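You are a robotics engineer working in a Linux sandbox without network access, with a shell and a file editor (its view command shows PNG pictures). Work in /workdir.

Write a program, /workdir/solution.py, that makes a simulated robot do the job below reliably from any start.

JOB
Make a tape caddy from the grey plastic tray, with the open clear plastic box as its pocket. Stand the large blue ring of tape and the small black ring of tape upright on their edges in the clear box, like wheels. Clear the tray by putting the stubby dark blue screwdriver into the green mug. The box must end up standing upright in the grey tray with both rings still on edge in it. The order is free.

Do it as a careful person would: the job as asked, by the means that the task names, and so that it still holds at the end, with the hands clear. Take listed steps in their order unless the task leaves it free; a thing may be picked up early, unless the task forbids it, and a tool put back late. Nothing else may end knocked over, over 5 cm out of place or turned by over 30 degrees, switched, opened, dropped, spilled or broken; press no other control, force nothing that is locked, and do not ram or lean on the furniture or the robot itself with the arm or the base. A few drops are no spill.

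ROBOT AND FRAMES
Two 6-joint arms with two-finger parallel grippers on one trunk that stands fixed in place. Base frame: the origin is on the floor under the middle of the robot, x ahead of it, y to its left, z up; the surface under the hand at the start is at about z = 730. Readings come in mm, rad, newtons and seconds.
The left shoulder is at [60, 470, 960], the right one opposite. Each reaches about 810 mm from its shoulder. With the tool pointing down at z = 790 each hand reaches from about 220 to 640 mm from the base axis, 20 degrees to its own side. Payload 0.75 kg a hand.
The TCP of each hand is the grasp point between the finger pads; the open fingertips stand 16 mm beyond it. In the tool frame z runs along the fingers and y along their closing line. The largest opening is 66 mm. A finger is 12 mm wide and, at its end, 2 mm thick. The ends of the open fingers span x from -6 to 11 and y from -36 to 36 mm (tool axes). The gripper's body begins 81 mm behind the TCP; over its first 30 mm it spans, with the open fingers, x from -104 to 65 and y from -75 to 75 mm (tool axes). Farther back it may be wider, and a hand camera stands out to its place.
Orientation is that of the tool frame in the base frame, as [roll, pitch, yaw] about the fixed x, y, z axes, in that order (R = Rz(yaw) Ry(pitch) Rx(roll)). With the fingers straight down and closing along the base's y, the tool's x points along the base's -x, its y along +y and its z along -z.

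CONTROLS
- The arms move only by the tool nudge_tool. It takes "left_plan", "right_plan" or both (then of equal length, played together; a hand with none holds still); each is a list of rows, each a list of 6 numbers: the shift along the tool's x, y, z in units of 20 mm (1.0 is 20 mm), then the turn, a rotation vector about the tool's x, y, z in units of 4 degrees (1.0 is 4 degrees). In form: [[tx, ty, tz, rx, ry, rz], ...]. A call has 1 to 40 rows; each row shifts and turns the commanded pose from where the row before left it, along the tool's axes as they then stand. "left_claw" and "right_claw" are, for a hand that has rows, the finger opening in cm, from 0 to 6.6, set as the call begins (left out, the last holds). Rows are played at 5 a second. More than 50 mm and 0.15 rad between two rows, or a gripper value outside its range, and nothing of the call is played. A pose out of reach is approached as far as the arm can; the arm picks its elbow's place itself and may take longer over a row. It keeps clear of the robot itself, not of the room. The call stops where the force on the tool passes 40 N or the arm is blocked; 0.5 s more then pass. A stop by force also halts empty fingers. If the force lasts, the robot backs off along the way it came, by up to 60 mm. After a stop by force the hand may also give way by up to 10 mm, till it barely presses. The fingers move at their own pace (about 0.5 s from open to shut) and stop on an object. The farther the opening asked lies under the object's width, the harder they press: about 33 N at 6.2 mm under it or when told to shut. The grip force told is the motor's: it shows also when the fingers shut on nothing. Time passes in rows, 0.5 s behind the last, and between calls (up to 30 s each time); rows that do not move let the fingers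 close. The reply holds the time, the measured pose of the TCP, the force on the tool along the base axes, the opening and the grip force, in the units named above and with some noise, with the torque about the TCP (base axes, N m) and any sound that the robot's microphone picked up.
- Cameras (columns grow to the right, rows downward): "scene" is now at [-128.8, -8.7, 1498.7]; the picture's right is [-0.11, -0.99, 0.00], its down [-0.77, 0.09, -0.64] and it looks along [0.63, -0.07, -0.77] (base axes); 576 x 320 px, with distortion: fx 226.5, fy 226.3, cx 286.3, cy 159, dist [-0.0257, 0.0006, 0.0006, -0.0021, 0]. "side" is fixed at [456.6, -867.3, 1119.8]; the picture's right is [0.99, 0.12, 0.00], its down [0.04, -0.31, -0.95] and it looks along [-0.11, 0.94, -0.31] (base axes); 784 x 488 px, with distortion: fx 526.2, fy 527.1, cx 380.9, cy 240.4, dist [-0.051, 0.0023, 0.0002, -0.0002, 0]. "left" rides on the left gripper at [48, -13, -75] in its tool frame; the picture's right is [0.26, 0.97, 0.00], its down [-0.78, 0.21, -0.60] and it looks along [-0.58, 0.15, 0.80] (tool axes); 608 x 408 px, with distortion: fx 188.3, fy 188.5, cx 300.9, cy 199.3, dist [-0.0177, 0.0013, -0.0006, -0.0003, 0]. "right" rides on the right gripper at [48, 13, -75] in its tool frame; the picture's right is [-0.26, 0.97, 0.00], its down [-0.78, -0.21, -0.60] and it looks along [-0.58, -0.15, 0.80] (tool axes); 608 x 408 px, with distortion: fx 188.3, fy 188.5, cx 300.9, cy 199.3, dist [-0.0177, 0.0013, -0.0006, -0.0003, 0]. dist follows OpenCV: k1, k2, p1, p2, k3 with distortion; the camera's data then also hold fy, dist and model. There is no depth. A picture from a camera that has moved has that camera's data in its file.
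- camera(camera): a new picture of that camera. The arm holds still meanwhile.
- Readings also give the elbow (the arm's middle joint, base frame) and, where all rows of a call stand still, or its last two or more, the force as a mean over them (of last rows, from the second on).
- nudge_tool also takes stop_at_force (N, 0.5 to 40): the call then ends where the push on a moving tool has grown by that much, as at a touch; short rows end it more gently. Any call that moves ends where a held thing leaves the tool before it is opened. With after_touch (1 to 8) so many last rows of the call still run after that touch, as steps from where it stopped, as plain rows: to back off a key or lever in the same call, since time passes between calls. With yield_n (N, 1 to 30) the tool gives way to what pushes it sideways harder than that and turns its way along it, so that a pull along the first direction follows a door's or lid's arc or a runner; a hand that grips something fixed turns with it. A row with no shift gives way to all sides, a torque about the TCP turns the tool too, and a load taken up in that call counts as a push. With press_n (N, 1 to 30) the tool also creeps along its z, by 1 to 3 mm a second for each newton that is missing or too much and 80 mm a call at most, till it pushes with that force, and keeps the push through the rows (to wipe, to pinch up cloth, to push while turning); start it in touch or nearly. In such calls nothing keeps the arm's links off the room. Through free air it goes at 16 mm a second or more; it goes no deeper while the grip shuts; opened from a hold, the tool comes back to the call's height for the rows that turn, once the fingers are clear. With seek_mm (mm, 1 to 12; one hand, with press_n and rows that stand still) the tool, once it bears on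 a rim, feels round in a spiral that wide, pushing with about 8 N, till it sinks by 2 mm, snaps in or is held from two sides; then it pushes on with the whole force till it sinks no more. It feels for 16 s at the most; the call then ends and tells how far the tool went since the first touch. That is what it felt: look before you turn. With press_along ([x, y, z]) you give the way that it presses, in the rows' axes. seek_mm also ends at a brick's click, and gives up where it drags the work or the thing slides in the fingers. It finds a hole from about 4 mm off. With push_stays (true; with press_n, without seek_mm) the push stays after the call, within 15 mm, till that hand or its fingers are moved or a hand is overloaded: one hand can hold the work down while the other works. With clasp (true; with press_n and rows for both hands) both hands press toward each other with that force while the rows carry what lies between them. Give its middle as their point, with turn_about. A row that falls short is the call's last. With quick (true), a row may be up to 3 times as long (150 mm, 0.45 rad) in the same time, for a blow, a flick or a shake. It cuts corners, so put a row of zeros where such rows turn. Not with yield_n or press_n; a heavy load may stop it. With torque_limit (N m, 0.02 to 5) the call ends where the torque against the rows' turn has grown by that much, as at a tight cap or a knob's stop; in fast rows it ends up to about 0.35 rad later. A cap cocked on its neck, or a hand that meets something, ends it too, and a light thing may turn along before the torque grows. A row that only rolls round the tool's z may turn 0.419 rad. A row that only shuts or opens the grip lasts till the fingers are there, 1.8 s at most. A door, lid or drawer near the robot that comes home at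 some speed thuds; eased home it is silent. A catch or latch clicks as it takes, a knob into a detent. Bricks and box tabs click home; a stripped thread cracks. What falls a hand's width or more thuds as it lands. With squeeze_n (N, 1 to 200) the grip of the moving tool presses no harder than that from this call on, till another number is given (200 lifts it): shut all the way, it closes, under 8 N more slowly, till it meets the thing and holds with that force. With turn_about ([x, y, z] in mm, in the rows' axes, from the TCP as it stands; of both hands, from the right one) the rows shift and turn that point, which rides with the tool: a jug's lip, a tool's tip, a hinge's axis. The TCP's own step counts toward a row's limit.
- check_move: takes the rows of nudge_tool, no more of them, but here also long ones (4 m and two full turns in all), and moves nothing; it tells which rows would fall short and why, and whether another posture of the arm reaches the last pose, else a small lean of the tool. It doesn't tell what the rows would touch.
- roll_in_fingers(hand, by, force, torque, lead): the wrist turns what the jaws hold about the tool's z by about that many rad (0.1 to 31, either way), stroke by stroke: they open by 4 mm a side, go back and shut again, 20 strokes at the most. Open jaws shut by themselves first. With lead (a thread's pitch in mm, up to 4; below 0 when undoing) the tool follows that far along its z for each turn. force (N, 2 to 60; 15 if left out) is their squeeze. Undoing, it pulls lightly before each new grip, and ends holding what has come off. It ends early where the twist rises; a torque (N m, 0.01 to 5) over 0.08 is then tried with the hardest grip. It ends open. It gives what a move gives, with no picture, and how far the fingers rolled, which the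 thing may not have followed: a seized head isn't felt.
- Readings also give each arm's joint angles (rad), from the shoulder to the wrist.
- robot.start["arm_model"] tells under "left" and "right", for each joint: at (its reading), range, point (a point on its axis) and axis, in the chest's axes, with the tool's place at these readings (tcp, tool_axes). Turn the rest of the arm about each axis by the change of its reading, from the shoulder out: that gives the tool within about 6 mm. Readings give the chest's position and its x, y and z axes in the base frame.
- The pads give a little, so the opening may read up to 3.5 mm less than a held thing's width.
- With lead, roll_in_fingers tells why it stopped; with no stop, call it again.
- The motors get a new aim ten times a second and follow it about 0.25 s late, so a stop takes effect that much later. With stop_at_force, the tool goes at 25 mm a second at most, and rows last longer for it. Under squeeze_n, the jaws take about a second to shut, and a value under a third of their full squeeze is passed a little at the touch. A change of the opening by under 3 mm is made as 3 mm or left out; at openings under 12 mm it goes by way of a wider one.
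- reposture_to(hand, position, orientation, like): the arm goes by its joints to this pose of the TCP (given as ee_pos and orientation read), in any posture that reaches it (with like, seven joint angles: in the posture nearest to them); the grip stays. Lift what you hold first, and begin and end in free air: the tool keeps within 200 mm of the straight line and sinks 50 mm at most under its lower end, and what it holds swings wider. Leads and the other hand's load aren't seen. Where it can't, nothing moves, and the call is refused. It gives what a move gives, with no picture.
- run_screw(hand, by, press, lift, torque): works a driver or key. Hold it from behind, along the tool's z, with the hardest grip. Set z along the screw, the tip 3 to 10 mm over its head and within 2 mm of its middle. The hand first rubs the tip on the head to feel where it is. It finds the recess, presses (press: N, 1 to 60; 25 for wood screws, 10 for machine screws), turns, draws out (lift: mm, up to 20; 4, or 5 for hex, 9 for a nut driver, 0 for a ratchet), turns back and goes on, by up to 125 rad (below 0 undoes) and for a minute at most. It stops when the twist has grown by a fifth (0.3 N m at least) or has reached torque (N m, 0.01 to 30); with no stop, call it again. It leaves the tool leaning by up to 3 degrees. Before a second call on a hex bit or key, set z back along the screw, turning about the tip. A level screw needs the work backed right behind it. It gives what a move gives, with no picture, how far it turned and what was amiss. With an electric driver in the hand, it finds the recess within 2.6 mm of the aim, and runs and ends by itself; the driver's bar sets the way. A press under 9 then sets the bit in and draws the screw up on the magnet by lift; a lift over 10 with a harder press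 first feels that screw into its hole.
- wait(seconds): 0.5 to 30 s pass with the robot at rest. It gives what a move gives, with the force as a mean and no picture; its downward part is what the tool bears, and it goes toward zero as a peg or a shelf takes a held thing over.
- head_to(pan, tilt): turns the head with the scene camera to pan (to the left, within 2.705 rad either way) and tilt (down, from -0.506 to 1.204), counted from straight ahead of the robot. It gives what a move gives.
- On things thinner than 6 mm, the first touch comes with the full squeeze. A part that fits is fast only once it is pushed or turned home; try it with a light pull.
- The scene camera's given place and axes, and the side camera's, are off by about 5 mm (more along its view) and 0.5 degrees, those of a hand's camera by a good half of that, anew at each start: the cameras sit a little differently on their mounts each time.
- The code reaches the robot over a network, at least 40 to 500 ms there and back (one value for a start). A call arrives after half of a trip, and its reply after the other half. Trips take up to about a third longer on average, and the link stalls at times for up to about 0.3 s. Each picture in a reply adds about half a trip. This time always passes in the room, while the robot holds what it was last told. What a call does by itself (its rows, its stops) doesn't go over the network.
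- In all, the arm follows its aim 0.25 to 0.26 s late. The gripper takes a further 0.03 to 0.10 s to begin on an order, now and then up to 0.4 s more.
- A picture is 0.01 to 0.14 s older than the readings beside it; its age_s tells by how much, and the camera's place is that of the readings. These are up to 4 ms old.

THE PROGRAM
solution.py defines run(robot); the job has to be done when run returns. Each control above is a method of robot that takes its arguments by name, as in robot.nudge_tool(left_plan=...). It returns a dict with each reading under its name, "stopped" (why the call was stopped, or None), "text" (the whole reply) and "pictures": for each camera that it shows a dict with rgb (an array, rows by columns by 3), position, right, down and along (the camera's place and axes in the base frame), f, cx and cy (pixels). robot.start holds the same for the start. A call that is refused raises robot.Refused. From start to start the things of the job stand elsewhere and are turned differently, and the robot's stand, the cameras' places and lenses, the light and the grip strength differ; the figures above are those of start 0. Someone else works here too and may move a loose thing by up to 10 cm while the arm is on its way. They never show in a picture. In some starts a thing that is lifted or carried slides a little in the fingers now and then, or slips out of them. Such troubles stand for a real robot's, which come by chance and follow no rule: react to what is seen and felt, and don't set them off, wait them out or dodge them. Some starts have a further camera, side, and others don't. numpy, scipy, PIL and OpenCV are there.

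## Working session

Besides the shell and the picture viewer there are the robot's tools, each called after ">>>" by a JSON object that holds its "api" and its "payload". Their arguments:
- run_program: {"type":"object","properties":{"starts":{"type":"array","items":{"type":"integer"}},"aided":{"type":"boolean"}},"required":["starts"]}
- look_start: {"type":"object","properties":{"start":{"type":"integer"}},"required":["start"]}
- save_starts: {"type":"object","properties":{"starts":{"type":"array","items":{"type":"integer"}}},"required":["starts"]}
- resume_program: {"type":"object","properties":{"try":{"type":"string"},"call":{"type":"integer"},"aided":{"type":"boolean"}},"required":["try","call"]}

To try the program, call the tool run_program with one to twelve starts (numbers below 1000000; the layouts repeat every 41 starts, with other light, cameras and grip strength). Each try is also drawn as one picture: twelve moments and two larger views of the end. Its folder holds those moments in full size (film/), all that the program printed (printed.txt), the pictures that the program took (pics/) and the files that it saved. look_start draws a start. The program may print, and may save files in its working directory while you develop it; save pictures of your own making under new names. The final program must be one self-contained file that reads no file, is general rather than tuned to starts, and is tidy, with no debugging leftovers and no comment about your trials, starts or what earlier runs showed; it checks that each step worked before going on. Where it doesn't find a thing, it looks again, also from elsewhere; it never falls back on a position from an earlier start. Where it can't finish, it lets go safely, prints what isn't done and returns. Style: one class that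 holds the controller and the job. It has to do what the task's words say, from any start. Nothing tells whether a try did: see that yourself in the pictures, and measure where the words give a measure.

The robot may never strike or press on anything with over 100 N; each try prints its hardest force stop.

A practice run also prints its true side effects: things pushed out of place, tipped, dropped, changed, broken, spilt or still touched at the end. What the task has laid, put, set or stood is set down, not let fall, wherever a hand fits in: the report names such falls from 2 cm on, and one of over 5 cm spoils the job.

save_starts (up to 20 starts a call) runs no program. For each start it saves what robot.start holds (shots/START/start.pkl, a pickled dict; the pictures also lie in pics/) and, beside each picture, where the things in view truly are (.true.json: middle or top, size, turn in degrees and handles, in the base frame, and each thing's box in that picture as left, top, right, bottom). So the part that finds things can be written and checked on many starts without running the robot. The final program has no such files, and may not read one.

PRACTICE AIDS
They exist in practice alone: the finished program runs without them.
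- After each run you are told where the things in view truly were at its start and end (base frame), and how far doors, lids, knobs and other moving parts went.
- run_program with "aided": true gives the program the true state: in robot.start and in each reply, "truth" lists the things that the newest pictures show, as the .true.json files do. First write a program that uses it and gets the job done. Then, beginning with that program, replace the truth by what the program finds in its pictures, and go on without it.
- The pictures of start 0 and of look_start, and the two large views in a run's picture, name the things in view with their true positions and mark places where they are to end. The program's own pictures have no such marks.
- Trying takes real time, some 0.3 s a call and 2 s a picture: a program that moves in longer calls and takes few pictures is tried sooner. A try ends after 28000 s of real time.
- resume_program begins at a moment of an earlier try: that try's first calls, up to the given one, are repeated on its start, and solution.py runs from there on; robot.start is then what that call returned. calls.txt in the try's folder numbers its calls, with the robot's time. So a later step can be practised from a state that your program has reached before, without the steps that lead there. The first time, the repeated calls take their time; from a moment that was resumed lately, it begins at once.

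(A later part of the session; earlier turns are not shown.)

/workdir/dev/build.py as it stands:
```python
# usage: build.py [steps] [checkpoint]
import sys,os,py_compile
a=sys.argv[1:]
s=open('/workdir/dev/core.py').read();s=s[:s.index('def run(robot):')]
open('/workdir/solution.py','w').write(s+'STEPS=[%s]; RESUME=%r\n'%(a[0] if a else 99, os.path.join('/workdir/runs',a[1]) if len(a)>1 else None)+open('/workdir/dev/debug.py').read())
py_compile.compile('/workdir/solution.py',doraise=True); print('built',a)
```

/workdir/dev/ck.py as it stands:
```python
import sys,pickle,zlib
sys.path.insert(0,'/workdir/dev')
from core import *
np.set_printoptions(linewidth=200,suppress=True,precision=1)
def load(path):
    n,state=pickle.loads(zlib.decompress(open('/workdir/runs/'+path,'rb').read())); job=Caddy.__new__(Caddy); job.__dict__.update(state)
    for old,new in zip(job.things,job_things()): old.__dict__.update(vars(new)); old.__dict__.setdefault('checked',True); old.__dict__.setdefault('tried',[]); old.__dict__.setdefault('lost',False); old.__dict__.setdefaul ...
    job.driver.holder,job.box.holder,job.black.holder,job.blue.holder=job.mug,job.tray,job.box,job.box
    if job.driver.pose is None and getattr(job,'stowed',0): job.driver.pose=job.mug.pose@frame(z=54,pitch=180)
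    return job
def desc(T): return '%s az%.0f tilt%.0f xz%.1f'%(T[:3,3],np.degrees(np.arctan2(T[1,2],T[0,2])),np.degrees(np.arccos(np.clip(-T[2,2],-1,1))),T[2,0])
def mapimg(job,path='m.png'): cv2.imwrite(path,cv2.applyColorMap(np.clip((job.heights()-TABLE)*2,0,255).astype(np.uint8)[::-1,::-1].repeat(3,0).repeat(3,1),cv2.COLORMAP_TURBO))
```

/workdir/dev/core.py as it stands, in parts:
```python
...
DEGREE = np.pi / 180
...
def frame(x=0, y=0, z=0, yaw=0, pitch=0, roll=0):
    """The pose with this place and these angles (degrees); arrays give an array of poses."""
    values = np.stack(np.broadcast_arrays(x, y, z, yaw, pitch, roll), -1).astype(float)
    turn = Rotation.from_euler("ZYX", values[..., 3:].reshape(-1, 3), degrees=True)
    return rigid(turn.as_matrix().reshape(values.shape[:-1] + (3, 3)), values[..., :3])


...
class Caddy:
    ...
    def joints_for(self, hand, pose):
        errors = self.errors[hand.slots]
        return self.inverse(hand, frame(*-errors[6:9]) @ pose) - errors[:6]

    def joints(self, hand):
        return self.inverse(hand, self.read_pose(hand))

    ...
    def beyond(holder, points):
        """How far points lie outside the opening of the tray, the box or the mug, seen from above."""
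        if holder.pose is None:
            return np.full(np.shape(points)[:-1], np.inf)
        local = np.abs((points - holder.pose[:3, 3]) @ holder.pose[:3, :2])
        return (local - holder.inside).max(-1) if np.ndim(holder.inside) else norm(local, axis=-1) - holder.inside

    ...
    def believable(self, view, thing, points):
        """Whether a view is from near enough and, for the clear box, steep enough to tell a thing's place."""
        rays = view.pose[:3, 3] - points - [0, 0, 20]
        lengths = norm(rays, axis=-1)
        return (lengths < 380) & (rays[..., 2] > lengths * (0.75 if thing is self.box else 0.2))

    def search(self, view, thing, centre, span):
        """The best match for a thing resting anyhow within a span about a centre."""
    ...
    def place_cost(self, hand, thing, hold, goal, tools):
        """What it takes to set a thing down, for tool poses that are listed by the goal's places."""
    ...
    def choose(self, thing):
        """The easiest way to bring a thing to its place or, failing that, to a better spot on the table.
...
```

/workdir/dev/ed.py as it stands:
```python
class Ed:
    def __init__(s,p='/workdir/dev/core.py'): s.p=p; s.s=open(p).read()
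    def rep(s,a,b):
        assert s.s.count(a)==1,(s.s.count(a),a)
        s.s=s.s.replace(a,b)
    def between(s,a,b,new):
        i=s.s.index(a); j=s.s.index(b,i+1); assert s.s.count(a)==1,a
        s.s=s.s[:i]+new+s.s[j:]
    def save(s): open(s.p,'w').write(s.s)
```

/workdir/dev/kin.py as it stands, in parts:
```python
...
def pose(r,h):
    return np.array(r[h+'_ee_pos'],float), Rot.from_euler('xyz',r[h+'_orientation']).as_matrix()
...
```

```bash
cd /workdir/dev; grep -n -B7 -A3 "FAILED" ../runs/035_start134/log.txt | grep -v "^--" | cut -c1-190 | sed -n 1,48p
```

```text
83- 64 look l ['mug']  HELD 0.81/0.6 n1 rot[ 0.5  1.9 -0. ] sh[0.6 0.2 0.6] w5.0 blu 0.96/0.5 mug 0.91/0.9
84- 64      est [706.9 189.1 730.1] z-axis 142.2 0.0 x-yaw -19.2 | true [684.0, 175.0, 777.0] -143.0 0 [730.0, 825.0]
85- 64      est [598.4 229.1 916.1] z-axis 39.1 82.0 x-yaw 38.6 | true [592.0, 221.0, 918.0] -140.0 2 [900.0, 936.0]
86- 66   travel l [717.8 190.9 932. ] az-14 tilt43 xz-0.7 err [ 2.7 -1.6  5.8] q [-24  67  23   5  49 -18] rows 41 w 5.0
87- 67 look l ['mug']  HELD 0.74/0.6 n1 rot[ 0.2  0.1 -0.1] sh[-1.7  0.1  0.7] w5.0 [mug?45 0.00/0.0]
88- 67      est [706.9 189.1 730.1] z-axis 142.2 0.0 x-yaw -19.2 | true [684.0, 175.0, 777.0] -143.0 0 [730.0, 825.0]
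89- 67      est [717.4 187.3 905.1] z-axis -178.0 154.7 x-yaw -11.4 | true [710.0, 184.0, 907.0] 9.0 73 [856.0, 959.0]
90: 68 PLACE FAILED the left arm stopped: stopped in row 5 (left hand): the force on the tool passed its limit at 40 N (the readings are from after the stop); the commanded pose is now the m
91- 69   glide l [717.1 191.2 949.6] az-14 tilt42 xz-0.7 err [ 1.2  0.2 27.9] [ 0.6 -2.2  0.2] n1 F [-23.1  10.5  -5.7] w 5.0
92- 70 look l []  HELD 0.72/0.6 n1 rot[0.3 0.7 0.1] sh[-0.3  0.   0.2] w5.0
93- 70      est [715.7 189.  945. ] z-axis -178.7 155.2 x-yaw -12.1 | true [708.0, 185.0, 947.0] 9.0 74 [896.0, 999.0]
94- 71   travel l [715.2 186.7 931.4] az-14 tilt43 xz-0.7 err [ 1.1  0.2 19. ] q [-24  65  25   6  48 -11] rows 4 w 5.0
95- 72 look l ['mug']  HELD 0.76/0.6 n1 rot[ 0.   1.4 -0.5] sh[-0.6  0.4  1.4] w5.0 [mug?45 0.00/0.0]
96- 72      est [706.9 189.1 730.1] z-axis 142.2 0.0 x-yaw -19.2 | true [684.0, 175.0, 777.0] -143.0 0 [730.0, 825.0]
97- 72      est [714.7 187.6 917.1] z-axis 167.1 154.0 x-yaw -15.1 | true [706.0, 184.0, 920.0] -12.0 74 [869.0, 970.0]
98: 73 PLACE FAILED the left arm stopped: stopped in row 5 (left hand): the force on the tool passed its limit at 40 N (the readings are from after the stop); the commanded pose is now the m
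99- 74   glide l [ 713.2  187.6 1004.8] az-15 tilt45 xz-0.7 err [0.4 1.2 8. ] [-0.1 -1.  -0.3] n1 F [-32.6  14.1 -10.1] w 5.0
100- 75 look l []  HELD 0.76/0.6 n1 rot[ 0.   0.6 -0.1] sh[-0.1  0.   0.2] w5.0
101- 75      est [713.3 189.8 979.3] z-axis 163.6 155.2 x-yaw -15.4 | true [705.0, 186.0, 982.0] -17.0 75 [932.0, 1033.0]
102: 76 PLACE FAILED the left arm stopped: stopped in row 4 (left hand): the force on the tool passed its limit at 40 N (the readings are from after the stop); the commanded pose is now the 
103- 77   glide l [ 710.2  190.2 1051.2] az-14 tilt46 xz-0.7 err [-7.6  3.  15.5] [ 0.6 -1.9 -0.4] n1 F [15.7 -7.4  0.3] w 5.0
104- 78 look l []  HELD 0.78/0.6 n1 rot[ 0.   0.7 -0.1] sh[-0.4  0.1  0.4] w5.0
105- 78      est [ 703.1  194.3 1033. ] z-axis 163.1 155.8 x-yaw -16.1 | true [694.0, 190.0, 1035.0] -18.0 77 [985.0, 1086.0]
131-100   glide l [511.2 180.6 787.8] az28 tilt35 xz0.6 err [-0.1  0.8 -0.8] [ 0.4 -0.1 -0.6] n1 F [ 14.1 -12.4 -10.8] w 5.0
132-101 look l []  HELD 0.75/0.8 n1 rot[-0.3  5.7  0.7] sh[-2.  -0.2  4.5] w5.0
133-101      est [541.4 197.8 779.1] z-axis 28.2 84.4 x-yaw 28.9 | true [534.0, 194.0, 781.0] -151.0 6 [762.0, 800.0]
134-103   travel l [714.6 187.4 932.6] az-15 tilt43 xz-0.7 err [-1.  -1.7  1.2] q [-24  65  27   4  47  -9] rows 51 w 5.0
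135-104 look l ['mug']  HELD 0.73/0.8 n1 rot[0.5 0.6 0.3] sh[-0.7  0.1  1.1] w5.0 [mug?45 0.00/0.0]
136-104      est [707.1 189.2 730.1] z-axis 30.3 0.0 x-yaw -14.9 | true [684.0, 175.0, 777.0] -143.0 0 [730.0, 825.0]
137-104      est [714.9 184.9 897.7] z-axis 166.1 161.4 x-yaw -16.2 | true [707.0, 181.0, 900.0] -12.0 77 [850.0, 951.0]
138:105 PLACE FAILED the left arm stopped: stopped in row 5 (left hand): the force on the tool passed its limit at 40 N (the readings are from after the stop); the commanded pose is now the 
139-106   glide l [711.1 185.8 968. ] az-17 tilt42 xz-0.7 err [-1.   0.5  0.8] [ 0.1 -0.2  1. ] n1 F [-26.8  12.4  -8. ] w 5.0
140-107 look l []  HELD 0.76/0.8 n1 rot[ 0.   1.4 -0.4] sh[-0.7  0.2  0.5] w5.0
141-107      est [711.4 184.9 933.1] z-axis 171.0 159.7 x-yaw -15.8 | true [703.0, 181.0, 936.0] -6.0 76 [885.0, 986.0]
```

```bash
cd /workdir/dev; grep -n -B9 -A2 "FAILED" ../runs/035_start129/log.txt | cut -c1-190; echo; grep -n -B9 -A6 "FAILED" ../runs/035_start132/log.txt | cut -c1-190
```

```text
48- 38   glide r [ 681.9 -202.2  792.4] az-3 tilt36 xz-0.6 err [-0.6 -0.8 -0.9] [-0.2 -0.1  0. ] n1 F [ 22.5  12.8 -10.1] w 34.3
49- 39 look r []  HELD 0.75/0.6 n1 rot[-0.  -5.3  0.4] sh[-2.5 -0.1 -0. ] w34.3
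50- 39      est [ 659.5 -201.9  783.5] z-axis -2.5 84.5 x-yaw -0.7 | true [659.0, -201.0, 784.0] 178.0 0 [768.0, 801.0]
51- 40   travel r [499.6 -91.1 782.1] az-30 tilt31 xz-0.5 err [1.  1.5 3.3] q [ 51  67  48 -34  62  98] rows 19 w 34.3
52- 41 look r []  HELD 0.81/0.6 n1 rot[-0.3 -1.5 -0.5] sh[-0.7  0.2  0.2] w34.3
53- 41      est [481.9 -78.1 779.1] z-axis -29.4 88.6 x-yaw 1.3 | true [481.0, -79.0, 780.0] 151.0 5 [759.0, 801.0]
54- 44   glide r [499.  -91.  758.9] az-31 tilt29 xz-0.5 err [-2.3 -0.5 -2.5] [ 0.5  0.1 -0.1] n3 F [  3.8   3.9 -10. ] w 34.3
55- 45   glide r [499.  -91.  750.9] az-31 tilt29 xz-0.5 err [-2.2 -0.1  2.6] [ 0.5  0.1 -0. ] n1 F [-17.8 -18.7  10. ] w 34.3
56- 46   fingers 40.3 39.8 [497.4 -91.  752.7]
57: 47 PLACE FAILED the right arm stopped: stopped in row 1 (right hand): the force on the tool passed its limit at 40 N (the readings are from after the stop); the commanded pose is now the
58: 47 FAILED the right arm stopped: stopped in row 1 (right hand): the force on the tool passed its limit at 40 N (the readings are from after the stop); the commanded pose is now the measu
59- 48   glide r [497.1 -92.1 813. ] az-32 tilt30 xz-0.5 err [ 2.3  4.1 14.9] [-1.7 -0.1  0.8] n1 F [ 1.3  0.7 -8.3] w 49.4
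60- 48 STEP screwdriver

104- 80      est [ 386.3 -269.   730. ] z-axis -171.7 0.0 x-yaw 101.9 | true [384.0, -266.0, 760.0] 102.0 0 [730.0, 791.0]
105- 81   glide r [ 439.8 -301.4  819. ] az130 tilt21 xz0.3 err [ 0.1  0.3 -0.2] [-0.1  0.2  0.4] n1 F [ 2.  -0.4  6.4] w 65.9
106- 82 look r ['box']  bla 0.98/0.4 (box 0.11/0.7) [box?45 0.00/0.0] [box?130 0.38/0.6] [box?310 0.28/0.6]
107- 82      est [ 386.3 -269.   730. ] z-axis -171.7 0.0 x-yaw 101.9 | true [380.0, -173.0, 760.0] 103.0 0 [730.0, 791.0]
108- 83   glide r [ 436.7 -297.6  805.9] az130 tilt21 xz0.3 err [0.4 0.9 0.9] [-0.  -0.   0.3] n1 F [ 3.3 -0.4  6.5] w 35.9
109- 84   glide r [ 430.8 -290.6  781.6] az130 tilt21 xz0.3 err [ 0.2 -1.7 -0.6] [-0.   0.2  0.1] n1 F [ 3.  -0.5  5.6] w 35.9
110- 85   fingers 0 0.0 [ 429.8 -291.8  779.1]
111- 86   fingers 36 36.0 [ 429.5 -292.1  778.7]
112- 87   glide r [ 440.9 -305.3  825.5] az131 tilt20 xz0.3 err [ 0.5 -2.3  0.8] [-0.4 -0.5 -0. ] n1 F [ -0.9   0.6 -10.4] w 36.0
113: 87 FAILED the grip missed the box
114- 88   glide r [ 441.4 -307.6  886.4] az131 tilt20 xz0.3 err [ 1.4 -1.5  1.4] [ 0.2 -0.3  0.1] n1 F [ 1.3  0.4 -9.9] w 36.0
115- 88 STEP box
116- 89   travel r [ 349.8 -255.7  874.9] az-20 tilt15 xz-0.3 err [-0.1 -0.8  0.2] q [ 42  18 109 -14  47  76] rows 16 w 66.0
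117- 90 look r ['box']  bla 0.99/1.0 (box 0.04/0.8) [box?45 0.24/0.8] [box?130 0.79/0.6] [box?310 0.79/0.6]
118- 90      est [ 386.3 -269.   730. ] z-axis -171.7 0.0 x-yaw 101.9 | true [380.0, -173.0, 760.0] 103.0 0 [730.0, 791.0]
119- 91   travel r [ 402.8 -175.5  894.6] az-100 tilt30 xz0.5 err [-0.9  1.1 -2.6] q [ 46  53  52 -11 101 -31] rows 25 w 66.0
```

```bash
cd /workdir/dev; cat > gq.py <<'EOF'
import glob,re,sys,numpy as np,collections
R=collections.defaultdict(list)
for d in sorted(sum([glob.glob('/workdir/runs/'+a+'*') for a in sys.argv[1:]],[])):
    if d.endswith('034_start128'): continue
    L=open(d+'/log.txt').read().split('\n')
    for i,l in enumerate(L[:-1]):
        m=re.match(r"\s*(\d+) look [lr] \['(\w+)'\]",l)
        if not m: continue
        t=m[2]; q=re.search(r'\(%s (-?[\d.]+)/([\d.]+)\)'%t,l); e=re.search(r'est \[([^\]]*)\].*true \[([^\]]*)\]',L[i+1])
        if not(q and e) or re.search(r' %s[*~]* '%t,l): continue
        est=np.array(e[1].split(),float); tr=np.array(e[2].split(','),float); off=np.linalg.norm((est-tr)[:2])
        R[t].append((off>(40 if t in('mug','scr') else 20),float(q[1]),float(q[2]),d[14:17]+d[23:]+':'+m[1]))
for t,r in R.items():
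    print(t,'there:',[(q,s,n) for g,q,s,n in r if not g and s>=.5][:14]); print(t,'gone:',[(q,s) for g,q,s,n in r if g and s<=.7])
EOF
python3 gq.py 016 019 021 028 033 034 035; python3 - <<'EOF'
import pickle,numpy as np
L=pickle.load(open('/workdir/runs/035_start129/log.pkl','rb'))
for n in range(44,49): k,r=L[n][1:]; print(n,r['clock'],r['right_ee_pos'],r['right_force'],r['right_width'],k.get('right_claw'))
EOF
grep -h "glide" ../runs/03[345]_*/log.txt | grep -v "034_start128" | python3 -c "
import sys,re,numpy as np
F=[np.linalg.norm(np.array(re.search(r'F \[([^\]]*)\]',l)[1].split(),float)) for l in sys.stdin]; print(len(F),np.percentile(F,[50,90,99,99.9]).round(1))"; grep -h "travel" ../runs/03[345]_*/log.txt | python3 -c "
import sys,re,numpy as np
Q=np.array([np.array(re.search(r'q \[([^\]]*)\]',l)[1].split(),float) for l in sys.stdin]); print(len(Q),np.percentile(Q[:,2],[0,1,2,5,10,25]).round(1))"
```

```text
scr there: [(0.12, 1.0, '01621:87'), (0.16, 1.0, '02862:81')]
scr gone: []
bla there: [(0.11, 0.6, '01947:281'), (0.07, 0.5, '01947:283'), (0.05, 1.0, '01947:285')]
bla gone: [(0.48, 0.6), (0.29, 0.7), (0.39, 0.7), (0.26, 0.5)]
box there: [(0.44, 0.9, '02154:18'), (0.35, 0.5, '02162:267'), (0.39, 0.8, '033102:165'), (0.3, 0.8, '035134:220')]
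box gone: [(0.13, 0.7), (0.18, 0.7), (0.11, 0.7)]
blu there: [(0.31, 0.8, '01929:185'), (0.02, 0.8, '01947:249'), (-0.1, 1.0, '01947:259'), (-0.02, 1.0, '01947:261'), (-0.04, 1.0, '01947:263'), (-0.04, 1.0, '01947:267'), (0.0, 1.0, '01947:269'), (-0.04, 1.0, '01947:272'), (-0.11, 0.6, '01947:274'), (0.26, 0.5, '01947:276'), (0.26, 1.0, '01947:324'), (0.21, 1.0, '01947:326'), (0.14, 1.0, '01947:328'), (0.11, 1.0, '01947:333')]
blu gone: [(0.03, 0.5), (0.2, 0.6), (0.09, 0.5), (0.04, 0.5), (0.2, 0.5), (0.06, 0.6), (0.01, 0.4), (0.21, 0.5), (0.06, 0.5)]
mug there: [(0.22, 1.0, '01958:6')]
mug gone: []
44 124.6 [494.0, -84.4, 754.0] [3.8, 3.9, -10.0] 34.3 None
45 126.0 [494.0, -84.0, 751.1] [-17.8, -18.7, 10.0] 34.3 None
46 128.0 [494.6, -83.9, 750.3] [-11.5, -12.2, 8.4] 39.8 4.029999999999999
47 128.8 [494.3, -85.0, 750.6] [-1.1, 0.0, 2.9] 52.5 5.4
48 131.2 [496.9, -81.0, 825.8] [1.3, 0.7, -8.3] 49.4 None
2325 [10.9 24.2 30.6 36.1]
1504 [22. 31. 36. 38. 41. 50.]
```

```bash
cd /workdir/dev; grep -n -B12 -A1 "FAILED something" ../runs/035_start128/log.txt | cut -c1-185 | head -30;  grep -n "PLAN\|FAILED" ../runs/035_start134/log.txt | cut -c1-120 | head -12; sed -n '142,153p' ../runs/035_start134/log.txt | cut -c1-170
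```

```text
167-121      est [ 655.3 -180.   734. ] z-axis -118.6 0.0 x-yaw -3.9 | true [657.0, -187.0, 764.0] -4.0 0 [734.0, 795.0]
168-121 STEP black ring
169-121 PLAN black ring right table hold 2 cost 2.38 [ 577.5 -443.4  748. ] az-60 tilt34 xz0.6 cpu 49
170-122   travel r [ 551.  -397.4  826.7] az-60 tilt34 xz0.6 err [0.6 1.9 0.9] q [ 23  48  79 -46  53 -72] rows 13 w 66.0
171-123 look r ['bla']  bla* 0.99/1.0
172-123      est [ 583.7 -449.5  739.7] z-axis 136.4 0.0 x-yaw 8.4 | true [586.0, -450.0, 739.0] -86.0 0 [730.0, 749.0]
173-125   glide r [ 555.1 -399.9  780.1] az-60 tilt34 xz0.6 err [ 1.3 -0.   0.3] [0.2 0.2 0.1] n2 F [-10.8  -3.4   6.5] w 66.0
174-126 look r ['bla']  bla* 1.00/1.0
175-126      est [ 583.3 -449.6  739.8] z-axis 142.9 0.1 x-yaw 3.1 | true [586.0, -450.0, 739.0] -86.0 0 [730.0, 749.0]
176-127   glide r [ 558.6 -406.7  768.5] az-60 tilt34 xz0.6 err [-0.1 -1.  -0.8] [0.  0.2 0.2] n1 F [-12.8  -3.4   6. ] w 66.0
177-128   glide r [ 579.8 -443.5  748. ] az-60 tilt34 xz0.6 err [ 2.  12.   6.2] [ 1.2 -0.1  0.4] n1 F [-17.3   4.8  13.3] w 66.0
178-129   glide r [ 566.9 -407.9  795.7] az-58 tilt34 xz0.6 err [ 1.5  0.5 -0.9] [ 0.1 -0.1  0.2] n1 F [14.8  4.4 -8.8] w 66.0
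179:129 FAILED something is in the way of the black ring
180-130   glide r [ 568.4 -407.4  854.8] az-58 tilt34 xz0.6 err [1.3 1.  0.6] [0.2 0.2 0.1] n1 F [ 1.1 -1.1 -8.1] w 66.0
--
183-132 look r ['bla']  tra~ 0.99/0.7 blu~ 0.72/0.8 bla 0.99/1.0 mug~ 0.84/1.0 box~ 0.58/1.0
184-132      est [ 587.4 -447.2  739.8] z-axis 130.0 0.1 x-yaw 0.8 | true [595.0, -453.0, 739.0] -77.0 0 [730.0, 749.0]
185-132 PLAN black ring right table hold 2 cost 2.63 [ 585.2 -453.8  748. ] az72 tilt34 xz0.6 cpu 54
186-134   travel r [ 568.8 -504.3  826.7] az72 tilt34 xz0.6 err [-0.4 -1.1 -1.2] q [-16  52  71  35  60  72] rows 50 w 66.0
187-135 look r ['bla']  bla* 0.96/1.0
188-135      est [ 592.3 -447.3  739.7] z-axis -122.9 0.0 x-yaw -7.8 | true [595.0, -453.0, 739.0] -77.0 0 [730.0, 749.0]
189-136   glide r [ 574.6 -501.8  780.1] az72 tilt34 xz0.6 err [ 0.9  0.2 -0.4] [ 0.   0.1 -0.1] n1 F [-14.9   2.7   6.2] w 66.0
190-137 look r ['bla']  bla* 0.96/1.0
191-137      est [ 591.5 -447.4  739.8] z-axis -125.0 0.1 x-yaw -2.7 | true [595.0, -453.0, 739.0] -77.0 0 [730.0, 749.0]
192-139   glide r [ 576.2 -494.4  768.5] az72 tilt34 xz0.6 err [1.  0.9 0.3] [-0.  -0.  -0.2] n2 F [ 6.9 -1.7  1.5] w 66.0
193-140   glide r [ 589.3 -454.   748. ] az72 tilt34 xz0.6 err [  3.5 -16.4   6.1] [-1.4 -0.2  0.2] n1 F [-13.9  -8.   13.5] w 65.7
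194-141   glide r [ 583.1 -496.4  795.6] az70 tilt34 xz0.6 err [-0.4  1.1  0.2] [ 0.2  0.4 -0.8] n1 F [15.5 -2.8 -8.2] w 66.0
195:141 FAILED something is in the way of the black ring
196-142   glide r [ 582.7 -495.3  855.8] az70 tilt34 xz0.6 err [-0.7 -0.2 -0.1] [ 0.3 -0.  -0.5] n1 F [-0.9  0.6 -8. ] w 66.0
38: 29 PLAN screwdriver right table hold 0 cost 4.51 [ 692.6 -250.   757.4] az19 tilt30 xz-0.5 cpu 17
64: 48 PLAN screwdriver left final hold 1 cost 4.28 [ 391.5 -105.4  751.4] az-77 tilt30 xz0.5 cpu 22
90: 68 PLACE FAILED the left arm stopped: stopped in row 5 (left hand): the force on the tool passed its limit at 40 N (
98: 73 PLACE FAILED the left arm stopped: stopped in row 5 (left hand): the force on the tool passed its limit at 40 N (
102: 76 PLACE FAILED the left arm stopped: stopped in row 4 (left hand): the force on the tool passed its limit at 40 N 
121: 90 PLAN screwdriver left final hold 1 cost 3.16 [510.5 180.9 750.8] az29 tilt35 xz0.6 cpu 31
138:105 PLACE FAILED the left arm stopped: stopped in row 5 (left hand): the force on the tool passed its limit at 40 N 
165:124 PLAN box right final hold 0 cost 1.13 [ 369.9 -243.   780.8] az178 tilt28 xz0.4 cpu 34
194:146 PLAN black ring right table hold 2 cost 1.23 [ 455.1 -401.7  748. ] az-96 tilt34 xz0.6 cpu 43
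220:167 PLAN black ring right final hold 0 cost 1.48 [ 465.  -400.2  790.9] az74 tilt0 xz-0.0 cpu 49
249:189 PLAN blue ring right final hold 1 cost 2.60 [378.1 -38.2 752.9] az120 tilt32 xz-0.5 cpu 52
108   travel l [712.1 187.7 932.7] az-15 tilt45 xz-0.7 err [-2.9 -1.3  8.9] q [-24  61  33   7  42 -12] rows 4 w 5.0
109 look l ['mug']  HELD 0.76/0.8 n1 rot[ 0.2  0.9 -0. ] sh[-0.6  0.2  1.2] w5.0 [mug?45 0.00/0.0]
109      est [707.1 189.2 730.1] z-axis 30.3 0.0 x-yaw -14.9 | true [684.0, 175.0, 777.0] -143.0 0 [730.0, 825.0]
109      est [713.1 185.5 905.7] z-axis 165.6 161.4 x-yaw -15.6 | true [704.0, 182.0, 909.0] -15.0 79 [859.0, 959.0]
111   travel l [587.6 158.9 884.8] az-40 tilt30 xz0.5 err [-0.8  0.5  4. ] q [ -27   48   61  -14   42 -158] rows 47 w 5.0
112 look l ['mug']  HELD 0.70/0.8 n1 rot[ 0.2 -0.2  0. ] sh[ 0.2  0.1 -0.4] w5.0 blu 0.98/0.5 mug 0.93/0.9
112      est [707.2 189.  730.1] z-axis 58.1 0.0 x-yaw -14.9 | true [684.0, 175.0, 777.0] -143.0 0 [730.0, 825.0]
112      est [612.5 137.6 875.8] z-axis -40.9 86.4 x-yaw -26.1 | true [605.0, 135.0, 879.0] 139.0 8 [857.0, 901.0]
114   travel l [704.8 189.1 935.1] az-14 tilt45 xz-0.7 err [ 1.4 -1.9  3.9] q [-25  60  37   8  40 -14] rows 48 w 5.0
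115 look l ['mug']  HELD 0.75/0.8 n1 rot[ 0.  -0.1 -0. ] sh[-0.2 -0.  -0.1] w5.0 [mug?45 0.00/0.0]
115      est [707.2 189.  730.1] z-axis 58.1 0.0 x-yaw -14.9 | true [684.0, 175.0, 777.0] -143.0 0 [730.0, 825.0]
115      est [710.3 186.8 903.3] z-axis 166.2 162.5 x-yaw -15.3 | true [701.0, 183.0, 906.0] -15.0 80 [856.0, 955.0]
```

```bash
cd /workdir/dev; cp core.py bak/core_035.py; python3 - <<'EOF'
from ed import Ed
e=Ed()
e.rep('''            gone = (match.seen > 0.7 and match.quality < thing.sure - 0.2
                    and bool(self.believable(view, thing, thing.pose[:3, 3])))
''','''            shortfall = 0.2 if match.seen > 0.7 else 0.35 if wanted and match.seen > 0.45 else np.inf
            gone = match.quality < thing.sure - shortfall and bool(self.believable(view, thing, thing.pose[:3, 3]))
''')
e.rep('''                              np.sum(np.maximum(0, 1 - room / 0.3) ** 2, -1) + 0.05 * joints[:, 3] ** 2)
''','''                              np.maximum(0, 1 - room / 0.3) ** 2 @ [1, 1, 3, 1, 1, 1] + 0.05 * joints[:, 3] ** 2)
''')
e.rep('''        agree = (np.abs(offset - slopes @ step) < leeway * np.where(shaded, 2.2, 1.1)) * np.clip(2 * strength - 0.5, 0, 1)
''','''        close = np.abs(offset - slopes @ step) < leeway * np.where(shaded, 2.2, 1.1)
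        agree = close * np.clip(2 * strength - 0.5, 0, 1)
''')
e.save()
EOF
awk 'length>120{print FILENAME": "FNR": "length}' core.py; cat p2.py; export OMP_NUM_THREADS=1; python3 p2.py '035_start134/ck0*' 2>&1 | tail -8 | cut -c1-200
```

```text
core.py: 1185: 121
from ck import *
import time,glob
def show(path,name=None):
    job=load(path)
    th=[t for t in (job.driver,job.box,job.black,job.blue) if not job.in_place(t)]
    if not th: return
    th=th[0]; t=time.time()
    try: p=job.choose(th)
    except Failed as f: print(path,f); return
    th=p.thing; t=time.time()-t; goal=p.make_goal(th,p.hand); tools=goal.places[:,None]@th.symmetry@p.grip
    c=job.place_cost(p.hand,th,p.hold,goal,tools).ravel(); T=tools.reshape(-1,4,4)[np.argmin(c)]
    print(path[4:].replace('start','').replace('.pkl',''),th.name[:3],p.hand.name[0],p.make_goal.__name__[:5],'h%d'%[h is p.hold for h in th.holds].index(True),'%.1f'%p.cost,desc(p.tool),'->',desc(T),'yz%.1f'%T[2,1],'c%.1f'%c.min(),'%.0fs'%t,flush=True)
if __name__=='__main__':
    for a in sys.argv[1:]:
        for f in sorted(glob.glob('/workdir/runs/'+a)): show(f[14:])
134/ck029 scr r table h0 4.7 [ 692.6 -250.   757.4] az19 tilt30 xz-0.5 -> [ 406.4 -164.   753.5] az-75 tilt28 xz-0.5 yz0.0 c3.2 2s
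134/ck048 scr l final h1 4.5 [ 391.5 -105.4  751.4] az-77 tilt30 xz0.5 -> [708.5 192.8 834.6] az-0 tilt50 xz-0.8 yz0.0 c1.9 0s
134/ck088 scr l final h1 3.2 [511.2 182.4 752. ] az28 tilt25 xz0.4 -> [713.5 187.5 822. ] az-15 tilt47 xz-0.7 yz0.0 c1.7 0s
```

```bash
cd /workdir/dev; export OMP_NUM_THREADS=1; sed -n 1185p core.py; python3 - <<'EOF'
from ck import *
job=load('035_start134/ck088.pkl'); th=job.driver; p=job.choose(th)
goal=p.make_goal(th,p.hand); tools=goal.places[:,None]@th.symmetry@p.grip
c=job.place_cost(p.hand,th,p.hold,goal,tools).ravel(); T=tools.reshape(-1,4,4)
for i in np.argsort(c)[:40:4]:
    print('%.2f'%c[i],desc(T[i]),'elbow',[round(job.joints_for(p.hand,frame(z=z)@T[i])[2]/DEGREE) for z in (0,110)])
EOF
```

```text
        return self.beyond(thing.holder, thing.pose[:3, 3]) < 0 and (thing is self.driver or abs(thing.pose[2, 2]) < 0.3)
1.67 [713.5 187.5 822. ] az-15 tilt47 xz-0.7 elbow [41, 36]
2.29 [719.9 185.7 819.9] az-15 tilt47 xz-0.7 elbow [38, 32]
2.55 [717.5 190.2 833.4] az-12 tilt47 xz-0.7 elbow [40, 32]
2.71 [713.7 186.4 832.9] az-4 tilt55 xz-0.8 elbow [45, 41]
2.94 [718.2 181.7 819.8] az-18 tilt47 xz-0.7 elbow [39, 33]
3.46 [714.2 190.2 832.9] az-11 tilt55 xz-0.8 elbow [49, 45]
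3.72 [711.7 191.4 821.1] az4 tilt55 xz-0.8 elbow [41, 38]
4.02 [705.1 188.7 822.3] az-4 tilt55 xz-0.8 elbow [49, 46]
4.66 [721.4 179.8 831.2] az-18 tilt47 xz-0.7 elbow [36, 29]
5.50 [712.1 188.3 821.1] az11 tilt55 xz-0.8 elbow [32, 28]
```

```bash
cd /workdir/dev; python3 - <<'EOF'
from ed import Ed
e=Ed()
e.rep('''        return self.beyond(thing.holder, thing.pose[:3, 3]) < 0 and (thing is self.driver or abs(thing.pose[2, 2]) < 0.3)
''','''        standing = thing is self.driver or abs(thing.pose[2, 2]) < 0.3
        return standing and self.beyond(thing.holder, thing.pose[:3, 3]) < 0
''')
e.save()
EOF
python3 build.py 99; python3 -c "import ast;ast.parse(open('/workdir/solution.py').read())"; python3 -m pyflakes core.py 2>&1 | head -3; grep -n "^STEPS" /workdir/solution.py
```

```text
built ['99']
python3.13: No module named pyflakes
1241:STEPS=[99]; RESUME=None
```

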